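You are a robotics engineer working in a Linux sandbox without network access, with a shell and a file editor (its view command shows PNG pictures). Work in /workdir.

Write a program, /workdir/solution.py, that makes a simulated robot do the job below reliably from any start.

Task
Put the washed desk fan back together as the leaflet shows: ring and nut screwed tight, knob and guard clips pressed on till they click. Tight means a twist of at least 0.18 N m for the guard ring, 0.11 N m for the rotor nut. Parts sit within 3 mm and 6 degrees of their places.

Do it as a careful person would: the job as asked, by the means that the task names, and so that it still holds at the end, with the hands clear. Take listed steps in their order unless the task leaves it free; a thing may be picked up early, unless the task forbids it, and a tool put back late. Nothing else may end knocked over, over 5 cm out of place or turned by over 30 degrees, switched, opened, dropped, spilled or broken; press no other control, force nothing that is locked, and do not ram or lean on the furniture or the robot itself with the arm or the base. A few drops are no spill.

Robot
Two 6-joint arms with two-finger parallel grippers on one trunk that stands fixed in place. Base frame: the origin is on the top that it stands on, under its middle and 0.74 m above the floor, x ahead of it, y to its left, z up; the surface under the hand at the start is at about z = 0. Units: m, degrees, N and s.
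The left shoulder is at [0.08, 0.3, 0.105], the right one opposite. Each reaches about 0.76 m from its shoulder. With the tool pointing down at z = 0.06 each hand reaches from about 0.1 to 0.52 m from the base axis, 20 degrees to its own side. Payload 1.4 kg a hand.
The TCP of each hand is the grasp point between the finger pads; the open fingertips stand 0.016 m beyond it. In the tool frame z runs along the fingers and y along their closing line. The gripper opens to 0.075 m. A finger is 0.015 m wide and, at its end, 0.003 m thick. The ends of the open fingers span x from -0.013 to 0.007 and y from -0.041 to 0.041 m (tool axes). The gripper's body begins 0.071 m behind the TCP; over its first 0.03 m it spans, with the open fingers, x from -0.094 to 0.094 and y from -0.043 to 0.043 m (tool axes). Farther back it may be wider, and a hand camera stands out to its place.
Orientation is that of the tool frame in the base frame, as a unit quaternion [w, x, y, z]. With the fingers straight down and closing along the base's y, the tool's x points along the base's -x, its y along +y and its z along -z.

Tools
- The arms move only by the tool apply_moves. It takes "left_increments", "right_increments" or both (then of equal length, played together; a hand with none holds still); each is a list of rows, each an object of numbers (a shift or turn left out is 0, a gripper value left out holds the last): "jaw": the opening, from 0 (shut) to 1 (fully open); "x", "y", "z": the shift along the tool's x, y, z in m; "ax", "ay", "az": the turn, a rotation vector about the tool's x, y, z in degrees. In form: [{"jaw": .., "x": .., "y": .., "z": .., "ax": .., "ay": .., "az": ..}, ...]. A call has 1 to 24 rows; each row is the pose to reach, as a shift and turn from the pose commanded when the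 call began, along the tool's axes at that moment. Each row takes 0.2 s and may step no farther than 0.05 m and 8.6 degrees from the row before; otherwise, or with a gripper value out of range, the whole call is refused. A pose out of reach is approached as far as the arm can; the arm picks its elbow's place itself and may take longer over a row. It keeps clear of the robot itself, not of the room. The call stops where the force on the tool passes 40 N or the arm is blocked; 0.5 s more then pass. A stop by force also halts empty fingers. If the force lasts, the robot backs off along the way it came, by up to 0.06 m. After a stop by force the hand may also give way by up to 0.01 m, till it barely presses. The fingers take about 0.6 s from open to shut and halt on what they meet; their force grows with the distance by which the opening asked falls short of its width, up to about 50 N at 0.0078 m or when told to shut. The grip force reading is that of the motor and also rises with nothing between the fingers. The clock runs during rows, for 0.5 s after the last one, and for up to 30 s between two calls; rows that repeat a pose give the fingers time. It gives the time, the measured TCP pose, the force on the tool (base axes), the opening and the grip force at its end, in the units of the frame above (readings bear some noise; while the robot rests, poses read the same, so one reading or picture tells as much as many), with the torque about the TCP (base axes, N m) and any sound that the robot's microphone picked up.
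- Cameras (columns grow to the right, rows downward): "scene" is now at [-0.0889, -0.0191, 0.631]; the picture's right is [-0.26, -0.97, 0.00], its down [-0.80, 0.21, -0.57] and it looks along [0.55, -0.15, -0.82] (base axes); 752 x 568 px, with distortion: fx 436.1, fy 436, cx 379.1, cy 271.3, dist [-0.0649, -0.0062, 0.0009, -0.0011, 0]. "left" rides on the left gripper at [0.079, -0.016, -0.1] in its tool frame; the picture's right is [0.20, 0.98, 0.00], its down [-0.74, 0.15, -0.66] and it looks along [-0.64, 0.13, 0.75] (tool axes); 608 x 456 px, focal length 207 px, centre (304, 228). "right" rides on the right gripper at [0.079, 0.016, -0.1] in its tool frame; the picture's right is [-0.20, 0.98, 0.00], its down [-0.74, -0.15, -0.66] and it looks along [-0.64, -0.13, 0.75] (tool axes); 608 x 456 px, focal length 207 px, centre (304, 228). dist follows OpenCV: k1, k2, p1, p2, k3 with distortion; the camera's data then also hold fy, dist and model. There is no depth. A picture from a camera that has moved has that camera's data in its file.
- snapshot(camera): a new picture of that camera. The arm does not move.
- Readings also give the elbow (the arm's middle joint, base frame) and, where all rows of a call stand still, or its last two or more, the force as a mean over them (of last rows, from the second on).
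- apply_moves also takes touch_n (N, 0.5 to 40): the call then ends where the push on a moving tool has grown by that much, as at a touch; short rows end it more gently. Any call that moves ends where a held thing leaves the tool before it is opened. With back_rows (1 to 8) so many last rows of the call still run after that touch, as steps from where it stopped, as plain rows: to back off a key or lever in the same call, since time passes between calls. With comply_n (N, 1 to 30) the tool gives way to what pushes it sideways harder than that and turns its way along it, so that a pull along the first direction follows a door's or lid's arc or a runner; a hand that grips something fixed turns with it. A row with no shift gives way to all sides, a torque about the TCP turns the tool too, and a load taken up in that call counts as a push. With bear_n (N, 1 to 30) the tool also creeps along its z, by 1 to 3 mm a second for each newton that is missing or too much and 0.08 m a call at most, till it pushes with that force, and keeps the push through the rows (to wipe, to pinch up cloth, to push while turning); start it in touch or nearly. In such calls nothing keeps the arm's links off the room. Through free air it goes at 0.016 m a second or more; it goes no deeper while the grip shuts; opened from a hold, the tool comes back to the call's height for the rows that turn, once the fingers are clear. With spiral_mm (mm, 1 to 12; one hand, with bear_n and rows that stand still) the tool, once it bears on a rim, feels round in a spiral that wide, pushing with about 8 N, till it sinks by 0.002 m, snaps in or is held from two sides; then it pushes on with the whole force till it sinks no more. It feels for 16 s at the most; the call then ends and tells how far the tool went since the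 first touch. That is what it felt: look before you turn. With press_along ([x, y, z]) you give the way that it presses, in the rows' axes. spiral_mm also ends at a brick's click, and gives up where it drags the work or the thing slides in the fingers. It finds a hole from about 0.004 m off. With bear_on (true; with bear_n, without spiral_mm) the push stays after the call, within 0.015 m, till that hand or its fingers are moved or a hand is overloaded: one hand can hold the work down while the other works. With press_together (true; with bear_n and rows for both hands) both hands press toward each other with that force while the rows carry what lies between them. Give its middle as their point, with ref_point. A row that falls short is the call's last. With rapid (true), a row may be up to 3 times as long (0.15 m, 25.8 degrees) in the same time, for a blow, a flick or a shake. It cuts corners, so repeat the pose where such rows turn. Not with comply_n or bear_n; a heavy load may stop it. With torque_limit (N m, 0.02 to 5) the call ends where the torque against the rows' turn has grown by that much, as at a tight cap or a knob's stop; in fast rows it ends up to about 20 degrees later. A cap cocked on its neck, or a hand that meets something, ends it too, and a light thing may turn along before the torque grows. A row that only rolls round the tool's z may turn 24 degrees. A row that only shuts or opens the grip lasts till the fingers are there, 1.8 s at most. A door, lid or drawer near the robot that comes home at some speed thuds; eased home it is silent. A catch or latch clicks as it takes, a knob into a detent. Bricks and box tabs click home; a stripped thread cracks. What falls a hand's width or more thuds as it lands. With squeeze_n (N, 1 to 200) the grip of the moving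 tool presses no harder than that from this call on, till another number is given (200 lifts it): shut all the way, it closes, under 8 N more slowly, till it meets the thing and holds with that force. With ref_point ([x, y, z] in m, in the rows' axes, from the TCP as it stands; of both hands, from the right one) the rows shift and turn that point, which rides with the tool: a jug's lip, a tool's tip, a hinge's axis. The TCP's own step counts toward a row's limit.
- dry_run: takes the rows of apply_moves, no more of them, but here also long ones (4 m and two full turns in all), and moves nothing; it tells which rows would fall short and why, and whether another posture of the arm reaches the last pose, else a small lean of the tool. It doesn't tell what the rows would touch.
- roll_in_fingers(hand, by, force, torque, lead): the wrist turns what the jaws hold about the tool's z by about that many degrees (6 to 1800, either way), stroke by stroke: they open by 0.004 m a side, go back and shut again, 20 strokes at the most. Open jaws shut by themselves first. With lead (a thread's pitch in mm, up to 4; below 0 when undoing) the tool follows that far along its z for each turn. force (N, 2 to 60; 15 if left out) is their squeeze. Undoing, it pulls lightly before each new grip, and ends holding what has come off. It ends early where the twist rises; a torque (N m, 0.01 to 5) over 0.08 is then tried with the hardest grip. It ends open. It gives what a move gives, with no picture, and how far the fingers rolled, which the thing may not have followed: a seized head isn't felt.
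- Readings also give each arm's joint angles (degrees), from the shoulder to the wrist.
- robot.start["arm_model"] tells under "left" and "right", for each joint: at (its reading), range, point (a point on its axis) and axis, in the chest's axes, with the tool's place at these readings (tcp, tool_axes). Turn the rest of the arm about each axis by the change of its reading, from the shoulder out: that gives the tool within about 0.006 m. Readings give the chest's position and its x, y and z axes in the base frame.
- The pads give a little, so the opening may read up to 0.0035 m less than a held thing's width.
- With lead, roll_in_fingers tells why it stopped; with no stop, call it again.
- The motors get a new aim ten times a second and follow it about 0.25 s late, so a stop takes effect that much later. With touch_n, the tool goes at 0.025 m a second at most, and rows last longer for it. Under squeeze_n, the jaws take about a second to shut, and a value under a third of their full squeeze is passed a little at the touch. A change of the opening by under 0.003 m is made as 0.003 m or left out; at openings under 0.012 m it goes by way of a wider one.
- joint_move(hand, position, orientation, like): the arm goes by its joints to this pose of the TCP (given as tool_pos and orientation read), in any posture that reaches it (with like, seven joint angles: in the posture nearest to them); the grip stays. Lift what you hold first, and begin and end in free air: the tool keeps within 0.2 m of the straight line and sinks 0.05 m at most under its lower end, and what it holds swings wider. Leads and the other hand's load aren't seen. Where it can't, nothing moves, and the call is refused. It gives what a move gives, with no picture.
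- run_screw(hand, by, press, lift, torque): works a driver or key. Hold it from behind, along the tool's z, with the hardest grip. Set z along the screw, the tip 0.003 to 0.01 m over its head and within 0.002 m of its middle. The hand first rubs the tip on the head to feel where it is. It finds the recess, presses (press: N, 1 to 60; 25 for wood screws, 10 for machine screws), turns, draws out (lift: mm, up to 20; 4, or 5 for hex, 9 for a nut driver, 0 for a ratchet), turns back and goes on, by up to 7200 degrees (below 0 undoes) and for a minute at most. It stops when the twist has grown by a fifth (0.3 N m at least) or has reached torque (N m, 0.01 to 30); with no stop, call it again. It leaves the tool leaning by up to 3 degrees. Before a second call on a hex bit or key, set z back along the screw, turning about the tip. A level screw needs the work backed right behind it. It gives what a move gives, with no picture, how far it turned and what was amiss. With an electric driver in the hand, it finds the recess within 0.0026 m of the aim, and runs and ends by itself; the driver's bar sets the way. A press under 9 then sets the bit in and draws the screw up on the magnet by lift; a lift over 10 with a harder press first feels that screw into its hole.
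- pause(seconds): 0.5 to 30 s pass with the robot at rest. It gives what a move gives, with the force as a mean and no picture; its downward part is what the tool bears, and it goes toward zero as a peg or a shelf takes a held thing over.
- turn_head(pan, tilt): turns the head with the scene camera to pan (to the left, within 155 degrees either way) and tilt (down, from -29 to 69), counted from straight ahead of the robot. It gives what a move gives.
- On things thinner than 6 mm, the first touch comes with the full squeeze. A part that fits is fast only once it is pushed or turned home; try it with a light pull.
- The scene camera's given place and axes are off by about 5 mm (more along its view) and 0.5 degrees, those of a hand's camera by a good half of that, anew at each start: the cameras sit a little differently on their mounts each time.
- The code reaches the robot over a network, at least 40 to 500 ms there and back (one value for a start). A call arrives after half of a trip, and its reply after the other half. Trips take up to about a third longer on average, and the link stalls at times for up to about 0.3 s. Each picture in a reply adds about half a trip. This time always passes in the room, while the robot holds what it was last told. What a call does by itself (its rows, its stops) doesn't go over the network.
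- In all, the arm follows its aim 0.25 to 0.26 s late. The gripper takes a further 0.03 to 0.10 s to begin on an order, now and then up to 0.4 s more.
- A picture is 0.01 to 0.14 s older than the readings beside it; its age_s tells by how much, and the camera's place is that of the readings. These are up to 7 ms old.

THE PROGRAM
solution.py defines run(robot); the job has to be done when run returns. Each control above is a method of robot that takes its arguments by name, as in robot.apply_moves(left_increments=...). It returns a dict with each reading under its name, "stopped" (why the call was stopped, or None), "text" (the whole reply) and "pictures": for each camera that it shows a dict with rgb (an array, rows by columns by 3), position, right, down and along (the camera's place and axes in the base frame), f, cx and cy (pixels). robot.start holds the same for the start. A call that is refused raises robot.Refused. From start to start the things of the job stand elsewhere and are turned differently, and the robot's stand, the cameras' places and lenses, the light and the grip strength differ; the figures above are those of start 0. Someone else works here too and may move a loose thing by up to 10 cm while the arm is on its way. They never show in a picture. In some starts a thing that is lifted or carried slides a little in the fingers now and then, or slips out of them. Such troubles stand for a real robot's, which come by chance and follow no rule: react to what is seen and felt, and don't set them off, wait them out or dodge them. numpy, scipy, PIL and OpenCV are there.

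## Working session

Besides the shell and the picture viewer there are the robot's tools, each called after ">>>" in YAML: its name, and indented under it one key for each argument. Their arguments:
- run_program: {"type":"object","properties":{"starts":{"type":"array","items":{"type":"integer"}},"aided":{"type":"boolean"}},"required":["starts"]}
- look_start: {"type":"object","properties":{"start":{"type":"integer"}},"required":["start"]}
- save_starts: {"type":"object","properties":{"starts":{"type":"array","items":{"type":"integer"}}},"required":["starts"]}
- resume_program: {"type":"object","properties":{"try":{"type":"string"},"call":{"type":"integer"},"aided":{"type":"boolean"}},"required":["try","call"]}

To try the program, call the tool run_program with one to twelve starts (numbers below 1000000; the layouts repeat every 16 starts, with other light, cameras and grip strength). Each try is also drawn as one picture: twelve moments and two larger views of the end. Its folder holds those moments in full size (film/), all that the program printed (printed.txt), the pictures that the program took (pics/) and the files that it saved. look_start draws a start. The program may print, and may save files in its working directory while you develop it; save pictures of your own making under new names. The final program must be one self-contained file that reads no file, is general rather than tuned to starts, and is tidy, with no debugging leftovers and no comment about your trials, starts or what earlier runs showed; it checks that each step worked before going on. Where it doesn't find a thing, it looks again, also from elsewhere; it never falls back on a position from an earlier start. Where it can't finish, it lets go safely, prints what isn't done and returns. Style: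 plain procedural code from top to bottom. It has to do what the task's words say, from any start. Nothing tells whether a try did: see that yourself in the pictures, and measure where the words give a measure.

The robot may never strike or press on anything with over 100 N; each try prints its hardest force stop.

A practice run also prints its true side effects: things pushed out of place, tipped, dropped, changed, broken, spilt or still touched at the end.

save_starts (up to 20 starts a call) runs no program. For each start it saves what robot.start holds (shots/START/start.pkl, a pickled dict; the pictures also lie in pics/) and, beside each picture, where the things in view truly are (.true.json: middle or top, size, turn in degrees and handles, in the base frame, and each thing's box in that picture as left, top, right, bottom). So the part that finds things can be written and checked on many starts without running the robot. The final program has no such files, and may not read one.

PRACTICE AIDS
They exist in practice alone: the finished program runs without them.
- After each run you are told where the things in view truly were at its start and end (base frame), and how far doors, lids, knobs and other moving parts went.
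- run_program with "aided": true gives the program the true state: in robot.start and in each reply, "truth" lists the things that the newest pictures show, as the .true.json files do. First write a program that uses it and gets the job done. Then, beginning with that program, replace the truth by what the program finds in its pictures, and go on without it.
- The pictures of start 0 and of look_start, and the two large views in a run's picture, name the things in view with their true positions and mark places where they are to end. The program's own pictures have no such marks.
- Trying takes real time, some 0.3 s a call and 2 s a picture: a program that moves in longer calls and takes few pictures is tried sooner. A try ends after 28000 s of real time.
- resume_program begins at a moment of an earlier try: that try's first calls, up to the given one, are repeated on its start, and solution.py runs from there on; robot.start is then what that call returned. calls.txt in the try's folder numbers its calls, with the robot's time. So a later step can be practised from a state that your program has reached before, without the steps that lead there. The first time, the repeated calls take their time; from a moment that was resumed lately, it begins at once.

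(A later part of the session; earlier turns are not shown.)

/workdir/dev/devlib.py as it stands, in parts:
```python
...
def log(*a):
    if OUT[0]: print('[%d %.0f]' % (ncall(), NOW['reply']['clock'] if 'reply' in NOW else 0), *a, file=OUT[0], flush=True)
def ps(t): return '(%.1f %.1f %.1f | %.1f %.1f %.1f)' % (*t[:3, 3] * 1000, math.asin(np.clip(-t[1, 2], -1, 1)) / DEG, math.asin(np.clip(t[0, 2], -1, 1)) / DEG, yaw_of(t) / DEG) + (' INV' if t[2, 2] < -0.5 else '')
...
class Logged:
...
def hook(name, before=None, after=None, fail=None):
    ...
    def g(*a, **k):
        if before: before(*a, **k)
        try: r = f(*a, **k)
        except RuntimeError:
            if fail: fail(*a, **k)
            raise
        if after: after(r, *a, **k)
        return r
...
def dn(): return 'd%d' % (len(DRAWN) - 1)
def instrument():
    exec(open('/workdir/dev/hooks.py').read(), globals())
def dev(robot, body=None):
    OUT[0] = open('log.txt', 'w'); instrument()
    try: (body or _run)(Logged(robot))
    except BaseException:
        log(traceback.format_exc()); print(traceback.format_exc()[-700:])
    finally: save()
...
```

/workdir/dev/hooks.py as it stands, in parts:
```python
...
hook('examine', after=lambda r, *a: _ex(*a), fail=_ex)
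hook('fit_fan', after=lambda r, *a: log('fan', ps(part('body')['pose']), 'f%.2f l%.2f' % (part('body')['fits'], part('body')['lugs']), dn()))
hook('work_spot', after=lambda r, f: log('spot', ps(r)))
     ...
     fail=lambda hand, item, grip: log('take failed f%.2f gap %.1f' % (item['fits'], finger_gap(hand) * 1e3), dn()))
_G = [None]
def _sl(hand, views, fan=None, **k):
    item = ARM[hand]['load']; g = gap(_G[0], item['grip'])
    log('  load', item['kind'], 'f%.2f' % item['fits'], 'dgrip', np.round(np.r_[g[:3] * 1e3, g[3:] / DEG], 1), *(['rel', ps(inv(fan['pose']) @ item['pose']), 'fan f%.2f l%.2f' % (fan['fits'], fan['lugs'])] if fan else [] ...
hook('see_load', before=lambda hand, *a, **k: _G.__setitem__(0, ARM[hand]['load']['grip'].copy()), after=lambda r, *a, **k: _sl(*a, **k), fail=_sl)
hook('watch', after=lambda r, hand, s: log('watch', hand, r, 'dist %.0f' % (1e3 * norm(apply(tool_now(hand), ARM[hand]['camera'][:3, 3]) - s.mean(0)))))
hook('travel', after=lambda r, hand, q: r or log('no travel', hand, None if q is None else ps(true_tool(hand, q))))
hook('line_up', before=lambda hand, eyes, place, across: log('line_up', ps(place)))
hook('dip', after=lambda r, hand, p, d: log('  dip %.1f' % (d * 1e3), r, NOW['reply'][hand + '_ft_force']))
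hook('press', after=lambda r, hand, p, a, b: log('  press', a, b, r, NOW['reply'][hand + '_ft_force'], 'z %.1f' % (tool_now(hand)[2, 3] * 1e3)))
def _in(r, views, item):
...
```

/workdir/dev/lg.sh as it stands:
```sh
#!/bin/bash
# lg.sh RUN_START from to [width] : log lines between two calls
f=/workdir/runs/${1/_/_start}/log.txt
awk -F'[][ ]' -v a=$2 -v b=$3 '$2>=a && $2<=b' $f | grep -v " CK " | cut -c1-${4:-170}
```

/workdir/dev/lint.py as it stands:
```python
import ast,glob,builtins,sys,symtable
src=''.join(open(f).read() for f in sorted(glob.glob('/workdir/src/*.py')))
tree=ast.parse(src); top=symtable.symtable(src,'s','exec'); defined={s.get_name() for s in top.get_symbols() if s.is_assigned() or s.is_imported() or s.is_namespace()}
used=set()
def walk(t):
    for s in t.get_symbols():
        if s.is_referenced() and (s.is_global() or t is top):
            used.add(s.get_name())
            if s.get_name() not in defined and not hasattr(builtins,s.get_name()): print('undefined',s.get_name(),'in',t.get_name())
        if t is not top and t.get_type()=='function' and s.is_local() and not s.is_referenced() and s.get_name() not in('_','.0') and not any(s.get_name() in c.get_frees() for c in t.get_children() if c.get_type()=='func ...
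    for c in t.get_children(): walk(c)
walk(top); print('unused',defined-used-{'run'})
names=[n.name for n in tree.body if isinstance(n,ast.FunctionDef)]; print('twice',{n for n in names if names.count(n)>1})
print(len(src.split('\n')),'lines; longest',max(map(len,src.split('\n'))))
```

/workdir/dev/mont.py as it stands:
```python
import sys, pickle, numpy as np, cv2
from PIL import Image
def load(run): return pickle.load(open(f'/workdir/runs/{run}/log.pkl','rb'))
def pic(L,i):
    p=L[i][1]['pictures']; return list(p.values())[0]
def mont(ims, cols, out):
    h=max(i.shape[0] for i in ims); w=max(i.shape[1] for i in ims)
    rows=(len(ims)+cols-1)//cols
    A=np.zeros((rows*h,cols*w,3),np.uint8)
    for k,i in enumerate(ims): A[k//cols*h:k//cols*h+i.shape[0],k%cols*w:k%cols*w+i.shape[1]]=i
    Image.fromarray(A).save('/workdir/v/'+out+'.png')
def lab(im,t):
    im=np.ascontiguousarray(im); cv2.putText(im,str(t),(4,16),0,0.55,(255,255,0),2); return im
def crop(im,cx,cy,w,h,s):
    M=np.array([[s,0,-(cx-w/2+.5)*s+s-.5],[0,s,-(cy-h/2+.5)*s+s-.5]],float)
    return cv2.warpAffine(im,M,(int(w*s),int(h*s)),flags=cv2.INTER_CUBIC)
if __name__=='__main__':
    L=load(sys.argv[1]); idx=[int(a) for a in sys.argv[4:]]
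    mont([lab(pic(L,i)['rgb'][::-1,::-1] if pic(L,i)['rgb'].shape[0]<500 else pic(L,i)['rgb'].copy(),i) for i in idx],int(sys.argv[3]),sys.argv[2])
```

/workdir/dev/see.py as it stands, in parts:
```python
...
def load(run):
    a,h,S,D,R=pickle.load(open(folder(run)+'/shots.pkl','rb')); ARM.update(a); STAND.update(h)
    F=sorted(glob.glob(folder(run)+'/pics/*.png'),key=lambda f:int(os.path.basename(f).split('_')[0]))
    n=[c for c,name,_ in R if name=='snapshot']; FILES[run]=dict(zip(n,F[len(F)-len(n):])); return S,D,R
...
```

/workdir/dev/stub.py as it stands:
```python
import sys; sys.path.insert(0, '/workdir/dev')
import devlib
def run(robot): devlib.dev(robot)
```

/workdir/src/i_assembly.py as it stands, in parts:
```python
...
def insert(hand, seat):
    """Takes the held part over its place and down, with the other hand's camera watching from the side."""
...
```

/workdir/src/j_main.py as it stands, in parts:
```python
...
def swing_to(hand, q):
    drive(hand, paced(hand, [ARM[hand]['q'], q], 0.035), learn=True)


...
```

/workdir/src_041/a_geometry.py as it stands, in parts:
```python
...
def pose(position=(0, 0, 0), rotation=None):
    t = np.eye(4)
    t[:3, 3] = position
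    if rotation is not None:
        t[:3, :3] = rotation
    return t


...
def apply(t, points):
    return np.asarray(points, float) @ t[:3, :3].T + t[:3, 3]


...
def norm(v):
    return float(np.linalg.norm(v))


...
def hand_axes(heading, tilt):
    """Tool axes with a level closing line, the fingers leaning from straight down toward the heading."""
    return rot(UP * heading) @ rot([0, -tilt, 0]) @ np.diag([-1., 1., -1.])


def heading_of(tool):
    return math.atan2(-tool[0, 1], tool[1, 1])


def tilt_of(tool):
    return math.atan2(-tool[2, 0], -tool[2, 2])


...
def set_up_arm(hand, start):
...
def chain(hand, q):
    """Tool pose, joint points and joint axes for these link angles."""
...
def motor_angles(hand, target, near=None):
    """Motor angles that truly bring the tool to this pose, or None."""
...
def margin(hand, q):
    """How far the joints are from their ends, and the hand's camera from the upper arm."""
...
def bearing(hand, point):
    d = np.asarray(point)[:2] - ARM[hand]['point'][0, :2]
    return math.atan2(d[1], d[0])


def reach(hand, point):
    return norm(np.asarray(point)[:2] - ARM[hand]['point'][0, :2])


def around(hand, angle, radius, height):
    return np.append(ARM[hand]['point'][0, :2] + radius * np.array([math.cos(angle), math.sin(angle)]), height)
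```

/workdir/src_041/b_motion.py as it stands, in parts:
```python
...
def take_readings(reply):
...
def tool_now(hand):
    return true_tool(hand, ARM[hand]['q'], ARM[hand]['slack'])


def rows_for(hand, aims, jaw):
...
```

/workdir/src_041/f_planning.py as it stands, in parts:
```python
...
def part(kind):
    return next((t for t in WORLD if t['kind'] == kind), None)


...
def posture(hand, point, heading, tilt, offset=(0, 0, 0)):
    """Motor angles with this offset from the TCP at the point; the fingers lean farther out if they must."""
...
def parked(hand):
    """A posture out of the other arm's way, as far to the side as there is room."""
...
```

```bash
cd /workdir && dev/lg.sh 042_151 300 470 190 | head -70; echo ......; dev/lg.sh 042_151 700 800 200 | head -60
```

```text
[314 678]   press 14.0 0 True [2.5, -0.9, 3.6] z 129.4
[315 680]   twists -16:0.05 -18:0.02 -20:0.07 -23:0.11 -25:0.04 -27:0.08 -30:0.10 -32:0.07 -35:0.07 -37:0.09 -39:0.11 -41:0.14 -43:0.15 -45:0.33 -46:0.50 -47:0.57 turned [743]
[317 683] fan (264.2 147.3 0.8 | -0.2 0.3 -179.7) f0.73 l0.96 d85
[317 683] inspect True ring (0.1 -0.2 109.4 | 0.2 0.7 130.0) f0.81 l0.00   d86
[317 683] ===== mount rotor
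[324 703] examine right rotor (303.9 -78.2 8.1 | 0.1 0.2 36.3) f0.83  d87
[324 703] choose right rotor merit 0.80 tilt 36 aside -16 15 pinch [ 0.   -0.   29.88]
[331 718] take right rotor f0.68 gap 32.2 grip err [0.52 0.   0.01] d88
[333 720]   load rotor f0.36 dgrip [-3.5  0.4 -2.3 -0.3  1.3  0.5] d91
[335 732] watch left True dist 233
[335 732] line_up (0.1 0.6 168.0 | -0.0 0.0 -90.0)
[337 732] TROUBLE cannot make out the rotor in the fingers
[337 732]   load rotor f0.24 dgrip [0. 0. 0. 0. 0. 0.] rel (0.8 -0.4 182.1 | 1.2 0.3 -89.8) fan f0.40 l0.55 d94
[341 742] put_down right 7 (304.6 -76.3 7.7 | -0.1 0.2 36.3)
[347 756]   dip 4.0 True [-3.6, -1.6, 5.3]
[369 803] fan (265.4 148.7 0.3 | 0.0 0.1 -179.6) f0.79 l0.87 d95
[369 803] found body 0.76 (265 149) front guard 0.65 (449 -231) rotor 0.87 (305 -72) nut 0.91 (410 384) clip 0.92 (320 453) clip 0.84 (386 297) clip 0.78 (482 -120) clip 0.71 (245 -315) back
[375 819] fan (265.5 148.8 1.2 | -0.0 0.3 -179.5) f0.84 l0.90 d96
[375 819] stray False rotor (2.1 5.6 131.5 | 11.8 8.8 -84.4) f0.20 l0.00 d98
[382 839] examine right rotor (304.9 -76.5 8.1 | 0.1 0.2 28.6) f0.84  d99
[382 839] choose right rotor merit 0.80 tilt 36 aside -24 15 pinch [-0.   -0.   29.88]
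[388 852] take right rotor f0.69 gap 32.2 grip err [-0.49 -0.    0.11] d100
[390 855]   load rotor f0.40 dgrip [-4.1  0.4 -1.5 -0.3  0.8  0.5] d103
[391 855]   >> apply_moves stopped in row 9 (right hand): the held thing left the tool; the commanded pose is now the measured one stopped in row 9 (right hand): the held thing left the tool
[391 859] no travel right (265.2 140.2 219.4 | -35.4 5.8 79.6) INV
[391 859] TROUBLE no way over the place of the rotor
[411 898] fan (265.7 149.0 0.4 | 0.0 0.1 -179.6) f0.78 l0.87 d104
[411 898] found body 0.76 (266 149) front guard 0.65 (449 -231) rotor 0.87 (317 -60) nut 0.90 (410 384) clip 0.91 (320 453) clip 0.86 (386 297) clip 0.77 (479 -120) clip 0.72 (242 -318) back
[417 915] fan (265.5 148.7 1.1 | -0.1 0.3 -179.4) f0.84 l0.88 d105
[417 915] stray False rotor (-2.3 1.1 164.2 | -8.1 -6.0 -91.7) f0.22 l0.00 d107
[424 935] examine right rotor (317.7 -62.4 8.9 | 2.8 -0.1 26.0) f0.86  d108
[424 935] choose right rotor merit 0.79 tilt 37 aside -27 15 pinch [-0.   -0.   29.88]
[430 949] take right rotor f0.69 gap 32.2 grip err [ 1.32 -0.   -0.44] d109
[432 952]   load rotor f0.32 dgrip [-1.5  1.1 -1.  -0.9  3.9  1. ] d112
[434 964] watch left True dist 226
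[434 964] line_up (0.1 0.6 168.0 | -0.0 -0.0 -90.0)
[436 964]   load rotor f0.27 dgrip [-3.3 -0.4  1.7  1.5 -4.9  0.8] rel (-0.7 -2.0 181.9 | -4.0 1.4 -92.2) fan f0.65 l0.84 d115
[443 974]   load rotor f0.40 dgrip [ 0.7 -0.3  2.5  0.8  0.1  2.5] rel (-0.2 -0.1 167.9 | 0.3 -0.7 -91.9) fan f0.54 l0.74 d118
[449 983]   load rotor f0.39 dgrip [-0.9  0.   1.8  0.1 -0.2  0.3] rel (1.2 -0.6 169.6 | 0.0 -0.4 -90.9) fan f0.55 l0.79 d121
[455 991]   load rotor f0.37 dgrip [ 0.1  0.  -0.1  0.5 -0.4  0.5] rel (1.0 2.2 174.7 | -0.4 0.7 -90.3) fan f0.54 l0.71 d124
[456 996]   dip 14.6 True [-2.5, -3.5, -3.2]
[458 996]   load rotor f0.46 dgrip [ 1.5 -0.4 -0.6  2.1  0.3  2.4] rel (-0.1 0.3 163.9 | 0.5 0.5 -93.2) fan f0.56 l0.76 d127
[464 1007] fan (266.7 150.9 1.8 | 0.3 -0.1 -179.2) f0.65 l0.77 d128
[464 1007] inspect True rotor (0.1 -1.1 124.6 | -0.5 -0.3 -91.3) f0.58 l0.00   d129
[464 1007] ===== mount nut
......
[701 1570] take right front guard f0.74 gap 42.5 grip err [-0.9   0.   -0.22] d159
[703 1573]   load front guard f0.66 dgrip [-0.9  0.1  0.6 -0.   0.1  0.1] d160
[706 1587] watch left True dist 222
[706 1587] line_up (0.2 0.6 167.0 | -0.0 0.0 -90.0)
[708 1587]   load front guard f0.64 dgrip [ 0.1  0.   0.1 -0.   0.2 -0. ] rel (2.1 2.7 179.1 | 1.0 0.5 -90.3) fan f0.59 l0.66 d163
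[715 1598]   load front guard f0.49 dgrip [ 0.  -0.1  0.   0.1 -0.   0. ] rel (1.9 0.2 174.4 | -0.6 0.5 -90.4) fan f0.49 l0.66 d166
[720 1604]   load front guard f0.51 dgrip [-0. -0.  0.  0. -0. -0.] rel (1.0 1.3 171.7 | -0.2 0.5 -89.8) fan f0.49 l0.65 d169
[721 1609]   dip 12.7 True [1.0, 1.4, 1.4]
[723 1609]   load front guard f0.49 dgrip [-0.1 -0.   0.  -0.  -0.  -0.1] rel (0.0 -0.1 159.4 | 1.2 -0.0 -90.1) fan f0.47 l0.60 d172
[729 1619] fan (267.3 150.8 1.6 | 0.4 0.0 -179.1) f0.54 l0.68 d179
[729 1619] inspect True front guard (0.1 0.2 152.8 | 0.5 -0.2 -89.7) f0.65 l0.60   d180
[729 1619] ===== mount clip
[737 1644]   rim at 4
[737 1644] examine right clip (242.1 -315.6 8.2 | -0.5 0.7 13.6) f0.95  d190
[737 1644] choose right clip merit 0.65 tilt 39 aside 50 -19 pinch [-0.07 -0.03 16.95]
[743 1662] take right clip f0.68 gap 12.6 grip err [ 0.13  0.01 -0.14] d191
[745 1664]   load clip f0.72 dgrip [-1.4  0.1 -0.3 -0.  -0.1  0. ] d192
[748 1672]   >> apply_moves None left hand out of reach, approached as far as the arm can: row 15 (row 15: joint 4 at its end (1 is at the shoulder); short by 0.006 m and 3.0 degrees)
[749 1679] no travel left (135.9 203.8 264.5 | 43.9 41.0 -46.6)
[750 1683] watch left True dist 252
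[750 1683] line_up (71.8 71.9 167.0 | -0.0 0.0 -160.0)
[752 1683]   load clip f0.69 dgrip [ 1.7 -0.1  0.4  0.   0.3 -0. ] rel (71.0 70.6 178.3 | 0.5 -0.3 -159.4) fan f0.54 l0.58 d193
[758 1691]   load clip f0.57 dgrip [1.  0.5 0.1 0.6 5.6 0.6] rel (73.4 72.9 171.3 | 5.4 -4.1 -160.5) fan f0.54 l0.60 d195
[764 1699]   load clip f0.58 dgrip [-0.9  0.   0.7 -0.  -1.9  0. ] rel (72.2 71.4 171.7 | -2.4 -0.1 -159.5) fan f0.54 l0.69 d198
[769 1706]   load clip f0.64 dgrip [ 5.1 -0.3 -5.2  0.3  7.3 -0.3] rel (75.9 78.8 171.3 | 4.4 -3.9 -158.7) fan f0.54 l0.69 d200
[775 1714]   load clip f0.59 dgrip [-0.2  0.1  0.3 -0.   0.3  0. ] rel (70.4 71.4 170.7 | -0.6 -1.1 -156.9) fan f0.50 l0.54 d203
[780 1725]   dip 13.0 True [-0.9, -3.0, 2.8]
[782 1725]   load clip f0.61 dgrip [ 0.1 -0.1 -0.2 -0.   0.9 -0. ] rel (74.3 74.2 167.2 | 1.4 -1.3 -155.6) fan f0.63 l0.75 d205
[783 1728] line_up (72.5 73.1 167.0 | -0.0 0.0 -160.0)
[785 1728]   load clip f0.75 dgrip [-12.1   0.5  -5.8  -1.1   5.1  -0.9] rel (73.7 71.6 183.8 | 4.8 -3.8 -153.9) fan f0.52 l0.72 d208
[792 1739]   load clip f0.30 dgrip [-0.6 -0.  -0.7  0.   0.4 -0. ] rel (71.7 72.5 180.6 | 0.1 0.3 -153.8) fan f0.48 l0.67 d211
[799 1750]   load clip f0.44 dgrip [ 1.3  0.4  5.1 -0.1 -6.1  0.6] rel (70.1 67.7 176.8 | -7.2 3.5 -155.0) fan f0.52 l0.57 d214
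```

```bash
cd /workdir && cat dev/t_load.py dev/see.py dev/t_route.py
```

```text
# replays the see_load sequences of logged runs with the present code
import sys,re,os; sys.path.insert(0,'/workdir/dev')
import devlib
from devlib import *
import see, mont
def sequences(run):
    f=see.folder(run); ck=None; out=[]; cur=None
    for l in open(f+'/log.txt'):
        if not l.startswith('['): continue
        c=int(l[1:l.index(' ')])
        if ' CK ' in l: ck=c; cur=None
        m=re.search(r'\] take (left|right) (.*?) f',l)
        if m: cur=dict(run=run,ck=ck,hand=m[1],kind=m[2],call=c,loads=[],dips=[]); out.append(cur)
        m=re.search(r'load .*? f([\d.]+) dgrip \[(.*?)\](?: rel \((.*?) \|)?.* d(\d+)',l)
        if m and cur: cur['loads'].append((c,np.array(m[2].split(),float),m[3],int(m[4]),float(m[1])))
        if 'TROUBLE' in l: cur=None
    return [s for s in out if len(s['loads'])>1]
def set_arms(v):
    NOW['reply']={'clock':0}
    for h,(q,s,g) in v['arms'].items(): ARM[h].update(q=q,slack=s); NOW['reply'][h+'_finger_gap']=g
def replay(s,S,D,draw=None):
    load_state(see.folder(s['run'])+'/ck_%d.pkl'%s['ck']); hand=s['hand']; fan=part('body'); NOW['stray']=None
    ims=[]; res=[]
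    for n,(c,dg,rel,d,f) in enumerate(s['loads']):
        views=[see.with_rgb(s['run'],S[v['i']]) for v in D[d][0]]; set_arms(views[0])
        if n==0:
            k=d
            while k>0 and D[k-1][0][0]['i']==D[d][0][0]['i']: k-=1
            best=min(range(k,d+1),key=lambda j:abs(D[j][1][0]['fits']-f)); p=D[best][1][0]['pose']
            item=min((t for t in WORLD if t['kind']==s['kind']),key=lambda t:norm(t['pose'][:2,3]-p[:2,3]))
            g=inv(tool_now(hand))@p; item['grip']=nudged(g,-np.r_[dg[:3]*MM,dg[3:]*DEG]); g0=item['grip'].copy(); ARM[hand]['load']=item
            item['taken']=g0.copy()
        if n==1: fan['pose']=upright(D[d][1][-1]['pose'][:3,3]*[1,1,0],yaw_of(D[d][1][-1]['pose'])) if norm(D[d][1][-1]['pose'][:2,3]-fan['pose'][:2,3])>0.008 else upright(fan['pose'][:3,3]*[1,1,0],yaw_of(fan['pose']))
        it=iter(views); devlib.look=lambda name: next(it)
        try:
            if n==0: devlib.see_load(hand,views[0]); r=None
            else: r=devlib.measure(hand,[hand,'x'])
        except RuntimeError as e: res.append((c,None,None,0,0)); continue
        res.append((c,r,gap(g0,item['grip']),item['fits'],item.get('last',0)))
        if draw is not None and n:
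            vs=devlib.LAST[0]; ims+=[mont.lab(see.overlay(v,[item,fan],[],draw),'%d %.2f'%(c,item['fits'])) for v in vs]
    return res,ims
devlib.LAST=[None]; _fits=[]
devlib.hook('fit',after=lambda vs,views,things,*a,**k:_fits.append((vs,things)))
def _after(r,hand,*a,**k):
    item=ARM[hand]['load']; devlib.LAST[0]=next(vs for vs,t in _fits[::-1] if t[0]['pose'] is item['pose']); _fits.clear()
devlib.hook('note_grip',after=_after)
if __name__=='__main__':
    kinds=sys.argv[1].split(','); draw=int(os.environ.get('DRAW',0)) or None; allims=[]
    for run in sys.argv[2:]:
        run,*only=run.split(':'); S,D,R=see.load(run)
        for s in sequences(run):
            if s['kind'].split()[0] not in kinds or only and str(s['call']) not in only: continue
            t0=time.time(); res,ims=replay(s,S,D,draw); allims+=ims[-4:] if len(ims)>6 else ims[:2]+ims[-2:]
            ok=[r for r in res if r[2] is not None]; G=np.array([r[2][[0,2,4]]*[1e3,1e3,1/DEG] for r in ok]); last=res[-1][1]
            pos='lost' if last is None else '%5.1f %5.1f %5.1f'%(*(last[:2,3]*1e3-min([np.zeros(2),KNOB_PIN,*PINS],key=lambda p:norm(p-last[:2,3]*1e3))),last[2,3]*1e3)
            print('%s %4d %-5s first %4.1f %4.1f %4.1f | 2nd %4.1f %4.1f %4.1f | last %4.1f %4.1f %4.1f | sd %.1f | f %.2f w %.2f | end %s | %.1fs'%(run,s['call'],s['kind'][:5],*G[0],*G[min(1,len(G)-1)],*G[-1],G[1:-1,:2].std(0).max() if len(G)>3 else 0,min(r[3] for r in res),min(r[4] for r in res[1:]),pos,(time.time()-t0)/len(res)),flush=True)
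    if draw: mont.mont(allims,8,'a')
# see.py RUN cols size items...   item: d<k> = overlay of fit k (all its views), r<k> = the same without marks, or call[,cx,cy,w] of a shot
import sys; sys.path.insert(0,'/workdir/dev')
from devlib import *
import mont
from PIL import Image
def overlay(view, things, others=(), size=500, pad=14, span=3, box=None, marks=True, zoom=True):
    S=blockers(view,list(things)+list(others)); TR=[traces(view,t,S) for t in things]; TR=[t for t in TR if len(t['points'])]
    if not TR: return cv2.resize(view['rgb'][::-1,::-1],(size,size*3//4))
    P=np.vstack([t['pixels'] for t in (TR[:1] if zoom else TR)]); lo,hi=P.min(0)-pad,P.max(0)+pad; c=(lo+hi)/2; w=max((hi-lo).max()*(1.5 if zoom and len(TR)>1 else 1),70)
    s=size/w; M=np.array([[s,0,size/2-c[0]*s],[0,s,size/2-c[1]*s]])
    if view['name']!='scene': M=np.array([[-s,0,size/2+c[0]*s],[0,-s,size/2+c[1]*s]])
    im=cv2.warpAffine(view['rgb'],M,(size,size),flags=cv2.INTER_CUBIC)
    for t in TR if marks else []:
        off,cl=find_edges(view,t,span)
        for p,n,o,c_ in zip(t['pixels'],t['normals'],off,cl):
            a=M@[*p,1]; b=M@[*(p+n*o),1]
            if c_>0.15: cv2.line(im,tuple((a*16).astype(int)),tuple((b*16).astype(int)),(255,0,255),1,cv2.LINE_AA,4)
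            cv2.circle(im,tuple((a*16).astype(int)),18,(0,0,255) if c_>0.15 else (255,0,0),-1,cv2.LINE_AA,4)
    return im
def folder(run): return glob.glob(f'/workdir/runs/{run}*')[0] if '_' not in run else '/workdir/runs/'+run.replace('_','_start')
def load(run):
    a,h,S,D,R=pickle.load(open(folder(run)+'/shots.pkl','rb')); ARM.update(a); STAND.update(h)
    F=sorted(glob.glob(folder(run)+'/pics/*.png'),key=lambda f:int(os.path.basename(f).split('_')[0]))
    n=[c for c,name,_ in R if name=='snapshot']; FILES[run]=dict(zip(n,F[len(F)-len(n):])); return S,D,R
FILES={}
def with_rgb(run,v):
    return dict(v,rgb=np.array(Image.open(FILES[run][v['i']]).convert('RGB')))
if __name__=='__main__':
    run=sys.argv[1]; S,D,R=load(run); size=int(sys.argv[3]); ims=[]
    for a in sys.argv[4:]:
        if a[0] in 'drw':
            vs,t,o=D[int(a[1:])]
            for v in vs: ims.append(mont.lab(overlay(with_rgb(run,v),t,o,size,marks=a[0]!='r',zoom=a[0]!='w'),f"{a} #{v['i']} {v['name']} %.2f"%t[0].get('fits',0)))
        else:
            k,*c=a.split(','); v=with_rgb(run,S[int(k)]); im=v['rgb'] if v['name']=='scene' else v['rgb'][::-1,::-1]
            if c: im=mont.crop(np.ascontiguousarray(im),int(c[0]),int(c[1]),int(c[2]),int(c[2]),size/int(c[2]))
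            else: im=cv2.resize(im,(size,size*3//4),interpolation=cv2.INTER_AREA)
            ims.append(mont.lab(im,k))
    mont.mont(ims,int(sys.argv[2]),'a')
import sys; sys.path.insert(0,'/workdir/dev')
from see import *
import devlib
run,ck,hand=sys.argv[1],int(sys.argv[2]),sys.argv[3]
S,D,R=load(run); load_state(folder(run)+f'/ck_{ck}.pkl'); NOW['reply']=[r for c,n,r in R if c<=ck and 'left_tool_pos' in r][-1]
item=ARM[hand]['load']; tool=item['home']@inv(item['grip']); tool=raised(tool, floor_height((tool @ item['grip'])[:3, 3]) - lowest_point(hand, tool))
goal=motor_angles(hand,raised(tool,0.03)); start=ARM[hand]['q']; room=surroundings(hand)
carried=np.vstack([hand_balls(hand,finger_gap(hand)),load_balls(hand)]); free=lambda q: clearance(arm_balls(hand,q,carried),*room)
print('start',ps(true_tool(hand,start)),free(start),'goal',free(goal),margin(hand,goal))
for q0 in (start,goal):
    for q in ways_out(hand,q0)[1:]: print(ps(true_tool(hand,q)),np.round([1e3*free(x) for x in np.linspace(q0,q,9)]))
    print()
```

```bash
cd /workdir && python dev/see.py 042_151 4 330 r91 d91 d94 r121 d121 2>&1 | tail -3; dev/lg.sh 042_151 800 1000 260 | head -40
```

```text
[805 1758]   load clip f0.34 dgrip [-4.6  0.  -2.6 -1.1  3.7 -0.7] rel (68.5 67.3 181.0 | 0.8 -2.3 -154.5) fan f0.51 l0.69 d217
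[812 1768] TROUBLE cannot make out the clip in the fingers
[812 1768]   load clip f0.18 dgrip [0. 0. 0. 0. 0. 0.] rel (70.5 70.0 182.5 | -2.3 0.1 -154.2) fan f0.51 l0.61 d220
[816 1779] put_down right 1 (242.2 -317.1 8.1 | -0.5 0.7 13.6)
[817 1779]   >> apply_moves None right hand out of reach, approached as far as the arm can: row 21 (row 21: the arm would meet the robot's body; short by 0.003 m and 2.0 degrees)
[818 1786] no travel right (234.3 -325.8 50.0 | -33.3 36.7 42.4) INV
[818 1786] TROUBLE no way to put the clip down
[822 1791]   >> apply_moves None right hand out of reach, approached as far as the arm can: row 1 (row 1: the arm would meet the robot's body; short by 0.013 m and 4.0 degrees)
[823 1794] put_down right 1 (242.2 -317.1 8.1 | -0.5 0.7 13.6)
[824 1794]   >> apply_moves None right hand out of reach, approached as far as the arm can: row 1 (row 1: the arm would meet the robot's body; short by 0.015 m and 3.0 degrees)
[825 1796] no travel right (234.3 -325.8 50.0 | -33.3 36.7 42.4) INV
[825 1796] TROUBLE no way to put the clip down
[828 1802] put_down right 1 (242.2 -317.1 8.1 | -0.5 0.7 13.6)
[829 1802]   >> apply_moves None right hand out of reach, approached as far as the arm can: row 1 (row 1: the arm would meet the robot's body; short by 0.016 m and 4.0 degrees)
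[830 1804] no travel right (234.3 -325.8 50.0 | -33.3 36.7 42.4) INV
[830 1804] TROUBLE no way to put the clip down
[832 1807] put_down right 1 (242.2 -317.1 8.1 | -0.5 0.7 13.6)
[833 1807]   >> apply_moves None right hand out of reach, approached as far as the arm can: row 1 (row 1: the arm would meet the robot's body; short by 0.017 m and 4.0 degrees)
[834 1810] no travel right (234.3 -325.8 50.0 | -33.3 36.7 42.4) INV
[834 1810] TROUBLE no way to put the clip down
[834 1810] ===== empty_hands
[836 1812] put_down right 1 (242.2 -317.1 8.1 | -0.5 0.7 13.6)
[837 1812]   >> apply_moves None right hand out of reach, approached as far as the arm can: row 1 (row 1: the arm would meet the robot's body; short by 0.016 m and 4.0 degrees)
[838 1815] no travel right (234.3 -325.8 50.0 | -33.3 36.7 42.4) INV
[838 1815] TROUBLE no way to put the clip down
[840 1818] put_down right 1 (242.2 -317.1 8.1 | -0.5 0.7 13.6)
[841 1818]   >> apply_moves None right hand out of reach, approached as far as the arm can: row 1 (row 1: the arm would meet the robot's body; short by 0.016 m and 4.0 degrees)
[842 1820] no travel right (234.3 -325.8 50.0 | -33.3 36.7 42.4) INV
[842 1820] TROUBLE no way to put the clip down
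[844 1823] put_down right 1 (242.2 -317.1 8.1 | -0.5 0.7 13.6)
[845 1823]   >> apply_moves None right hand out of reach, approached as far as the arm can: row 1 (row 1: the arm would meet the robot's body; short by 0.015 m and 4.0 degrees)
[846 1826] no travel right (234.3 -325.8 50.0 | -33.3 36.7 42.4) INV
[846 1826] TROUBLE no way to put the clip down
[848 1828] put_down right 1 (242.2 -317.1 8.1 | -0.5 0.7 13.6)
[849 1828]   >> apply_moves None right hand out of reach, approached as far as the arm can: row 1 (row 1: the arm would meet the robot's body; short by 0.015 m and 4.0 degrees)
[850 1831] no travel right (234.3 -325.8 50.0 | -33.3 36.7 42.4) INV
[850 1831] TROUBLE no way to put the clip down
[852 1834] put_down right 1 (242.2 -317.1 8.1 | -0.5 0.7 13.6)
[853 1834]   >> apply_moves None right hand out of reach, approached as far as the arm can: row 1 (row 1: the arm would meet the robot's body; short by 0.017 m and 4.0 degrees)
[854 1837] no travel right (234.3 -325.8 50.0 | -33.3 36.7 42.4) INV
```

View /workdir/v/a.png

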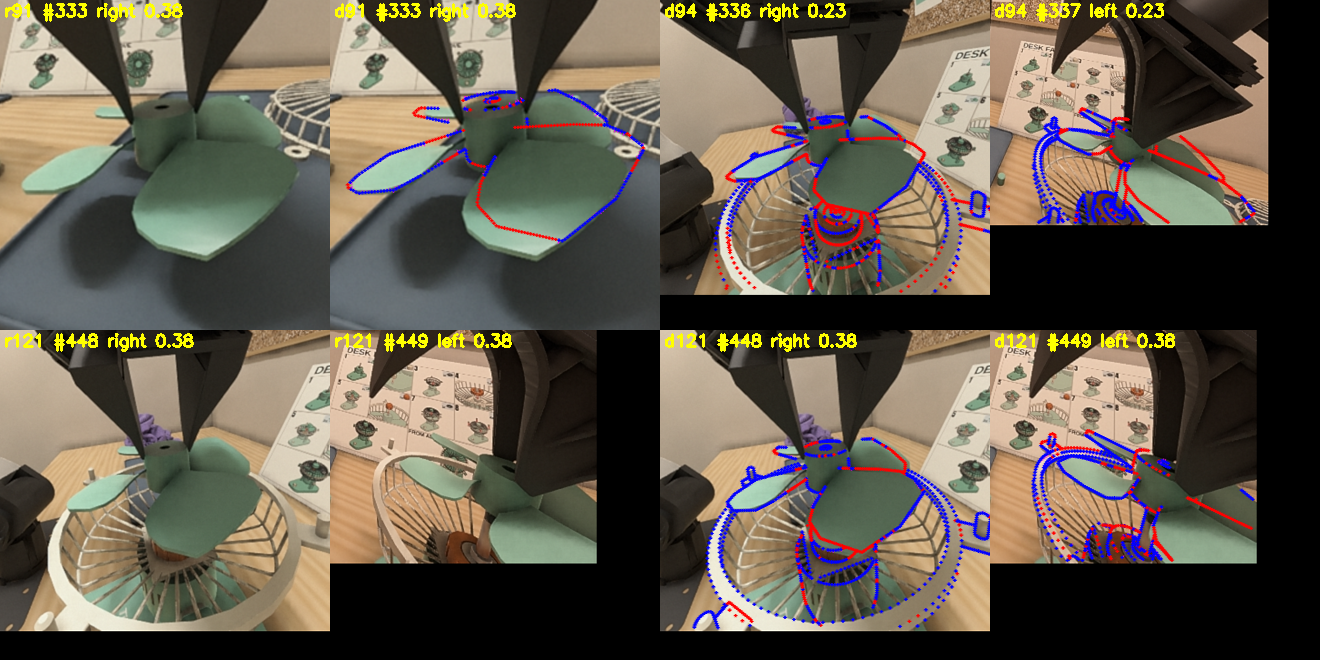

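```bash
cd /workdir && ls runs | tr '\n' ' '; echo; grep -l "left the tool\|has left the fingers" runs/*/log.txt | while read f; do echo $f; grep -B2 "left the tool\|has left the fingers" $f | grep -v "^--" | cut -c1-130 | head -4; done 2>/dev/null | head -70
```

```text
002_start3 003_start3 004_start3 005_start19 005_start3 005_start35 006_start3 007_start3 008_start3 009_start15 010_start15 010_start4 011_start3 012_start3 013_start3 014_start3 015_start3 016_start3 017_start3 018_start3 019_start3 020_start3 021_start3 022_start3 023_start3 024_start3 025_start3 026_start3 027_start3 028_start3 029_start3 030_start100 030_start101 030_start102 030_start103 030_start96 030_start97 030_start98 030_start99 031_start104 031_start105 031_start106 031_start107 031_start108 031_start109 031_start110 031_start111 032_start112 032_start113 032_start114 032_start115 032_start116 032_start122 032_start126 032_start127 033_start115 034_start116 035_start128 035_start131 036_start144 036_start145 036_start146 036_start147 036_start148 036_start149 037_start147 038_start147 039_start147 040_start147 041_start147 042_start150 042_start151 042_start152 042_start153 042_start154 042_start155 
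runs/035_start128/log.txt
[97 250] watch right True dist 347
[97 250] line_up (112.4 0.6 32.0 | -0.0 0.0 10.0)
[99 250] TROUBLE the knob has left the fingers
runs/035_start131/log.txt
[953 1858]   load clip f1.00 dgrip [ 0.3 -0.1  1.2  0.   0.  -0. ] d298
[953 1858] put_down left (314.5 333.5 16.8 | 8.3 -65.3 24.1)
[954 1858]   >> apply_moves stopped in row 24 (left hand): the held thing left the tool; the commanded pose is now the measured on
runs/042_start151/log.txt
[388 852] take right rotor f0.69 gap 32.2 grip err [-0.49 -0.    0.11] d100
[390 855]   load rotor f0.40 dgrip [-4.1  0.4 -1.5 -0.3  0.8  0.5] d103
[391 855]   >> apply_moves stopped in row 9 (right hand): the held thing left the tool; the commanded pose is now the measured one
```

```bash
cd /workdir && cat > /tmp/q.py <<'E'
import sys; sys.path.insert(0,'/workdir/dev')
from see import *
S,D,R=load('042_151')
for c,n,r in R:
    if c in (747,748,749,815,816,817,818,821,822,823) and 'left_tool_pos' in r:
        h='left' if c<800 else 'right'
        q=np.radians(r[h+'_joint angles'])[JOINTS]
        t,p,_=chain(h,q)
        print(c,n,r[h+'_joint angles'],r[h+'_tool_pos'],'tilt %.0f head %.0f'%(tilt_of(t)/DEG,heading_of(t)/DEG),'margin %.1f'%(margin(h,q)/DEG), 'cam',apply(t,ARM[h]['camera'][:3,3]), 'elbow',p[2])
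print(ARM['left']['range']/DEG, ARM['left']['point'], ARM['left']['offset']/DEG, ARM['right']['offset']/DEG)
E
python /tmp/q.py; cat dev/t_self.py | head -40; grep -h "out of reach" runs/*/log.txt | sed 's/.*(row [0-9]*: //; s/; short.*//' | sort | uniq -c
```

```text
747 apply_moves [-60.0, -24.7, 0.0, 92.2, 81.0, 92.3, -0.5] [0.1546, 0.4773, 0.2665] tilt 32 head 61 margin 7.0 cam [0.11 0.36 0.31] elbow [0.02 0.22 0.34]
748 apply_moves [-14.2, -63.1, 0.0, 113.9, 69.1, 56.9, -14.9] [0.1824, 0.2469, 0.2794] tilt 65 head -22 margin 18.9 cam [0.06 0.28 0.25] elbow [-0.15  0.25  0.22]
749 joint_move [-14.4, -63.0, 0.0, 113.9, 69.1, 56.7, -14.9] [0.1825, 0.2468, 0.2795] tilt 65 head -22 margin 18.9 cam [0.06 0.28 0.25] elbow [-0.15  0.25  0.22]
815 apply_moves [72.3, -10.3, 0.0, 114.4, 23.1, 104.5, 12.3] [0.2089, 0.06, 0.1852] tilt 54 head 53 margin 60.6 cam [ 0.12 -0.03  0.18] elbow [ 0.05 -0.33  0.36]
816 apply_moves [72.0, -7.3, 0.0, 98.0, 43.5, 103.5, 11.8] [0.2037, 0.0451, 0.2275] tilt 47 head 54 margin 44.5 cam [ 0.12 -0.05  0.24] elbow [ 0.06 -0.31  0.37]
817 apply_moves [-32.1, -25.3, 0.0, 147.5, 56.8, 43.1, -71.0] [0.225, -0.2933, 0.0459] tilt 46 head 45 margin 10.1 cam [ 0.12 -0.37  0.06] elbow [-0.02 -0.25  0.34]
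818 joint_move [-31.9, -25.2, 0.0, 147.5, 56.8, 43.1, -70.9] [0.2247, -0.2928, 0.0458] tilt 45 head 45 margin 10.0 cam [ 0.12 -0.37  0.06] elbow [-0.02 -0.25  0.34]
821 apply_moves [-31.9, -25.2, 0.0, 147.5, 56.8, 43.1, -70.9] [0.2247, -0.2929, 0.0458] tilt 45 head 45 margin 10.0 cam [ 0.12 -0.37  0.06] elbow [-0.02 -0.25  0.34]
822 apply_moves [-31.7, -25.3, 0.0, 147.4, 58.6, 42.9, -70.6] [0.219, -0.2887, 0.0468] tilt 45 head 45 margin 5.4 cam [ 0.12 -0.37  0.07] elbow [-0.02 -0.25  0.34]
823 joint_move [-31.9, -25.2, 0.0, 147.4, 58.5, 43.0, -70.8] [0.2193, -0.2892, 0.0466] tilt 45 head 45 margin 6.0 cam [ 0.12 -0.37  0.07] elbow [-0.02 -0.25  0.34]
[[-148.  173.]
 [ -88.  118.]
 [   2.  175.]
 [ -88.   88.]
 [   2.  178.]
 [-118.  118.]] [[0.06 0.3  0.06]
 [0.08 0.3  0.1 ]
 [0.19 0.3  0.34]
 [0.44 0.3  0.36]
 [0.48 0.3  0.28]
 [0.44 0.3  0.25]] [-0.38  0.54 -0.07  2.44 -1.19 -0.31] [-0.52  0.6  -0.85 -3.24 -1.67 -2.03]
import sys; sys.path.insert(0,'/workdir/dev')
from see import *
for run in sys.argv[1:]:
    S,D,R=load(run); out=[]
    for c,n,r in R:
        for h in HANDS:
            if h+'_joint angles' in r:
                q=np.radians(r[h+'_joint angles'])[JOINTS]; T,P,A=chain(h,q); cam=apply(T,ARM[h]['camera'][:3,3])
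                seg=np.linspace(P[1],P[2],27); d=np.linalg.norm(seg-cam,axis=1); k=d.argmin()
                out.append((round(d[k]*1e3),k,c,h,tuple(np.degrees(q).round()), round(norm(cam-[*P[0,:2],0.05])*1e3)))
    for o in sorted(out)[:12]: print(run,*o[:4],np.array(o[4]),o[5])
print(ARM['left']['point'], ARM['left']['axis'], ARM['right']['axis'])
      5 joint 4 at its end (1 is at the shoulder)
     32 the arm would meet the robot's body
```

```bash
cd /workdir && cp -r src src_043 && python - <<'E'
import re
p='dev/hooks.py'; s=open(p).read()
a=s.index("_G = [None]"); b=s.index("hook('watch'")
s=s[:a]+'''_G = [None]
def _sl(hand, rel=None):
    item = ARM[hand]['load']; g = gap(_G[0], item['grip']); fan = part('body')
    log('  load', item['kind'], 'f%.2f' % item['fits'], 'dgrip', np.round(np.r_[g[:3] * 1e3, g[3:] / DEG], 1), *(['rel', ps(rel), 'w%.2f fan f%.2f l%.2f' % (item['last'], fan['fits'], fan['lugs'])] if rel is not None else []), dn())
_M = [False]
def _bm(hand, *a): _M[0] = True; _G[0] = ARM[hand]['load']['grip'].copy()
def _am(r, hand, *a): _M[0] = False; _sl(hand, r)
hook('measure', before=_bm, after=_am, fail=lambda hand, *a: _am(None, hand))
hook('see_load', before=lambda hand, *a: _M[0] or _G.__setitem__(0, ARM[hand]['load']['grip'].copy()), after=lambda r, hand, v: _M[0] or _sl(hand), fail=lambda hand, v: _M[0] or _sl(hand))
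'''+s[b:]
s=s.replace("hook('fit_fan', after=lambda r, *a: log(","hook('fit_fan', after=lambda r, *a: _M[0] and part('body')['fits'] or log(")
open(p,'w').write(s)
E
cat > solution.py <<'E'
import sys; sys.path.insert(0, '/workdir/dev')
import devlib
from devlib import *
def body(robot):
    NOW.update(robot=robot, heard='')
    for hand in HANDS: set_up_arm(hand, robot.start)
    take_readings(robot.start)
    for hand in HANDS:
        here = tool_now(hand)[:3, 3]; side = bearing(hand, here)
        swing_to(hand, posture(hand, around(hand, side, min(reach(hand, here), 0.42), 0.25), side, 0.3))
        swing_to(hand, parked(hand))
    rng = np.random.default_rng(1); out = []
    for hand, sign in (('right', -1), ('left', 1)):
        swing_to(hand, posture(hand, around(hand, 0, 0.3, 0.2), 0, 0.3))
        n = 0
        while n < 450:
            b = sign * rng.uniform(-100, 80) * DEG
            axes = hand_axes(b + rng.uniform(-105, 105) * DEG, rng.uniform(-30, 75) * DEG)
            q = motor_angles(hand, pose(around(hand, b, rng.uniform(0.08, 0.36), rng.uniform(0.015, 0.3)), axes))
            if q is None or min((q - ARM[hand]['range'][:, 0]).min(), (ARM[hand]['range'][:, 1] - q).min()) < 2 * DEG: continue
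            t, p, _ = chain(hand, q); cam = apply(t, ARM[hand]['camera'][:3, 3]); palm = apply(t, [-0.05, 0, -0.1])
            near = min(reach(hand, cam), reach(hand, palm), reach(hand, p[4]), norm(cam[:2]), norm(palm[:2]), norm(p[3][:2]))
            if near > 0.13 and margin(hand, q) > 20 * DEG: continue
            q0 = ARM[hand]['aim']; path = [q0 + (q - q0) * f for f in np.r_[np.linspace(0, 0.6, 8)[1:], np.linspace(0.6, 1, 18)[1:]]]
            try: r = robot.dry_run(**{hand + '_increments': rows_for(hand, path, None)})
            except robot.Refused as e: print(e); continue
            out.append((hand, path, r['text'])); n += 1
        swing_to(hand, parked(hand))
    pickle.dump((out, ARM), open('dry.pkl', 'wb'))
def run(robot): devlib.dev(robot, body)
E
python dev/lint.py | grep -v "unused local"
```

```text
unused {'blade'}
twice set()
2237 lines; longest 140
```

>>> run_program:
  starts: [3]

```text
start 3: the program ran to its end; ended at 122 s after 908 calls; force stops 0; side effects: none; picture: runs/043_start3/film.png
truly, at the start (base frame, m): desk fan body middle [0.422, -0.052, 0.084], turned -90.0 degrees; rear guard middle [0.376, 0.378, 0.036], turned -179.0 degrees; fan rotor middle [0.304, -0.279, 0.02], turned -55.0 degrees; front guard middle [0.447, -0.432, 0.029], turned -90.0 degrees; speed knob middle [0.245, 0.217, 0.013], turned -8.0 degrees; guard ring middle [0.475, 0.165, 0.011], turned -90.0 degrees; rotor nut middle [0.407, 0.185, 0.015], turned -52.0 degrees; guard clip middle [0.202, 0.264, 0.007], turned 85.0 degrees; guard clip middle [0.329, 0.165, 0.013], turned 155.0 degrees; guard clip middle [0.464, -0.311, 0.013], turned 121.0 degrees; guard clip middle [0.327, -0.431, 0.013], turned -129.0 degrees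; left fan tray middle [0.385, 0.275, 0.006], turned -90.0 degrees; right fan tray middle [0.385, -0.365, 0.006], turned -90.0 degrees; daisy t-shirt middle [0.332, 0.587, 0.044], its own corners (two of the hem, then the upper outer ends) [[0.34, 0.493, 0.003], [0.314, 0.597, 0.002], [0.461, 0.506, 0.012], [0.273, 0.518, 0.001]], the middle of its top edge [0.364, 0.697, 0.005], 12% lying open; desk fan leaflet middle [0.647, -0.045, 0.133], turned -90.0 degrees
truly, at the end (base frame, m): desk fan body middle [0.422, -0.052, 0.084], turned -90.0 degrees; rear guard middle [0.376, 0.378, 0.036], turned -179.0 degrees; fan rotor middle [0.304, -0.279, 0.02], turned -55.0 degrees; front guard middle [0.447, -0.432, 0.029], turned -90.0 degrees; speed knob middle [0.245, 0.217, 0.013], turned -8.0 degrees; guard ring middle [0.475, 0.165, 0.011], turned -90.0 degrees; rotor nut middle [0.407, 0.185, 0.015], turned -52.0 degrees; guard clip middle [0.202, 0.264, 0.007], turned 85.0 degrees; guard clip middle [0.329, 0.165, 0.013], turned 155.0 degrees; guard clip middle [0.464, -0.311, 0.013], turned 121.0 degrees; guard clip middle [0.327, -0.431, 0.013], turned -129.0 degrees; daisy t-shirt middle [0.332, 0.587, 0.044], its own corners (two of the hem, then the upper outer ends) [[0.34, 0.493, 0.003], [0.314, 0.597, 0.002], [0.461, 0.506, 0.012], [0.273, 0.518, 0.001]], the middle of its top edge [0.364, 0.697, 0.005], 12% lying open; right fan tray middle [0.385, -0.365, 0.006], turned -90.0 degrees; left fan tray middle [0.385, 0.275, 0.006], turned -90.0 degrees
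```

```bash
cd /workdir && cp dev/stub.py solution.py && cat > /tmp/q.py <<'E'
import sys,re,collections; sys.path.insert(0,'/workdir/dev')
from devlib import *
out,A=pickle.load(open('runs/043_start3/dry.pkl','rb')); ARM.update(A)
C=collections.Counter(re.sub(r'[\d.]+','N',t)[:150] for _,_,t in out)
for k,v in C.most_common(8): print(v,k)
print([t for _,_,t in out if 'body' in t][0][:700])
E
python /tmp/q.py
```

```text
719 every row is in reach
18 left hand would fall short: row N, N (row N: the arm would meet the robot's body; short by N m and N degrees; no clear posture reaches the last pose f
16 left hand would fall short: row N, N, N (row N: the arm would meet the robot's body; short by N m and N degrees; no clear posture reaches the last pos
14 left hand would fall short: row N, N, N, N (row N: the arm would meet the robot's body; short by N m and N degrees; no clear posture reaches the last 
13 right hand would fall short: row N, N, N, N (row N: the arm would meet the robot's body; short by N m and N degrees; no clear posture reaches the last
11 left hand would fall short: row N (row N: the arm would meet the robot's body; short by N m and N degrees; no clear posture reaches the last pose from
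10 right hand would fall short: row N, N (row N: the arm would meet the robot's body; short by N m and N degrees; no clear posture reaches the last pose 
10 right hand would fall short: row N, N, N (row N: the arm would meet the robot's body; short by N m and N degrees; no clear posture reaches the last po
right hand would fall short: row 23, 24 (row 23: the arm would meet the robot's body; short by 0.008 m and 5.0 degrees; no clear posture reaches the last pose from here; it does with the tool turned by [13.0, -6.0, 3.0] degrees about the base axes)
```

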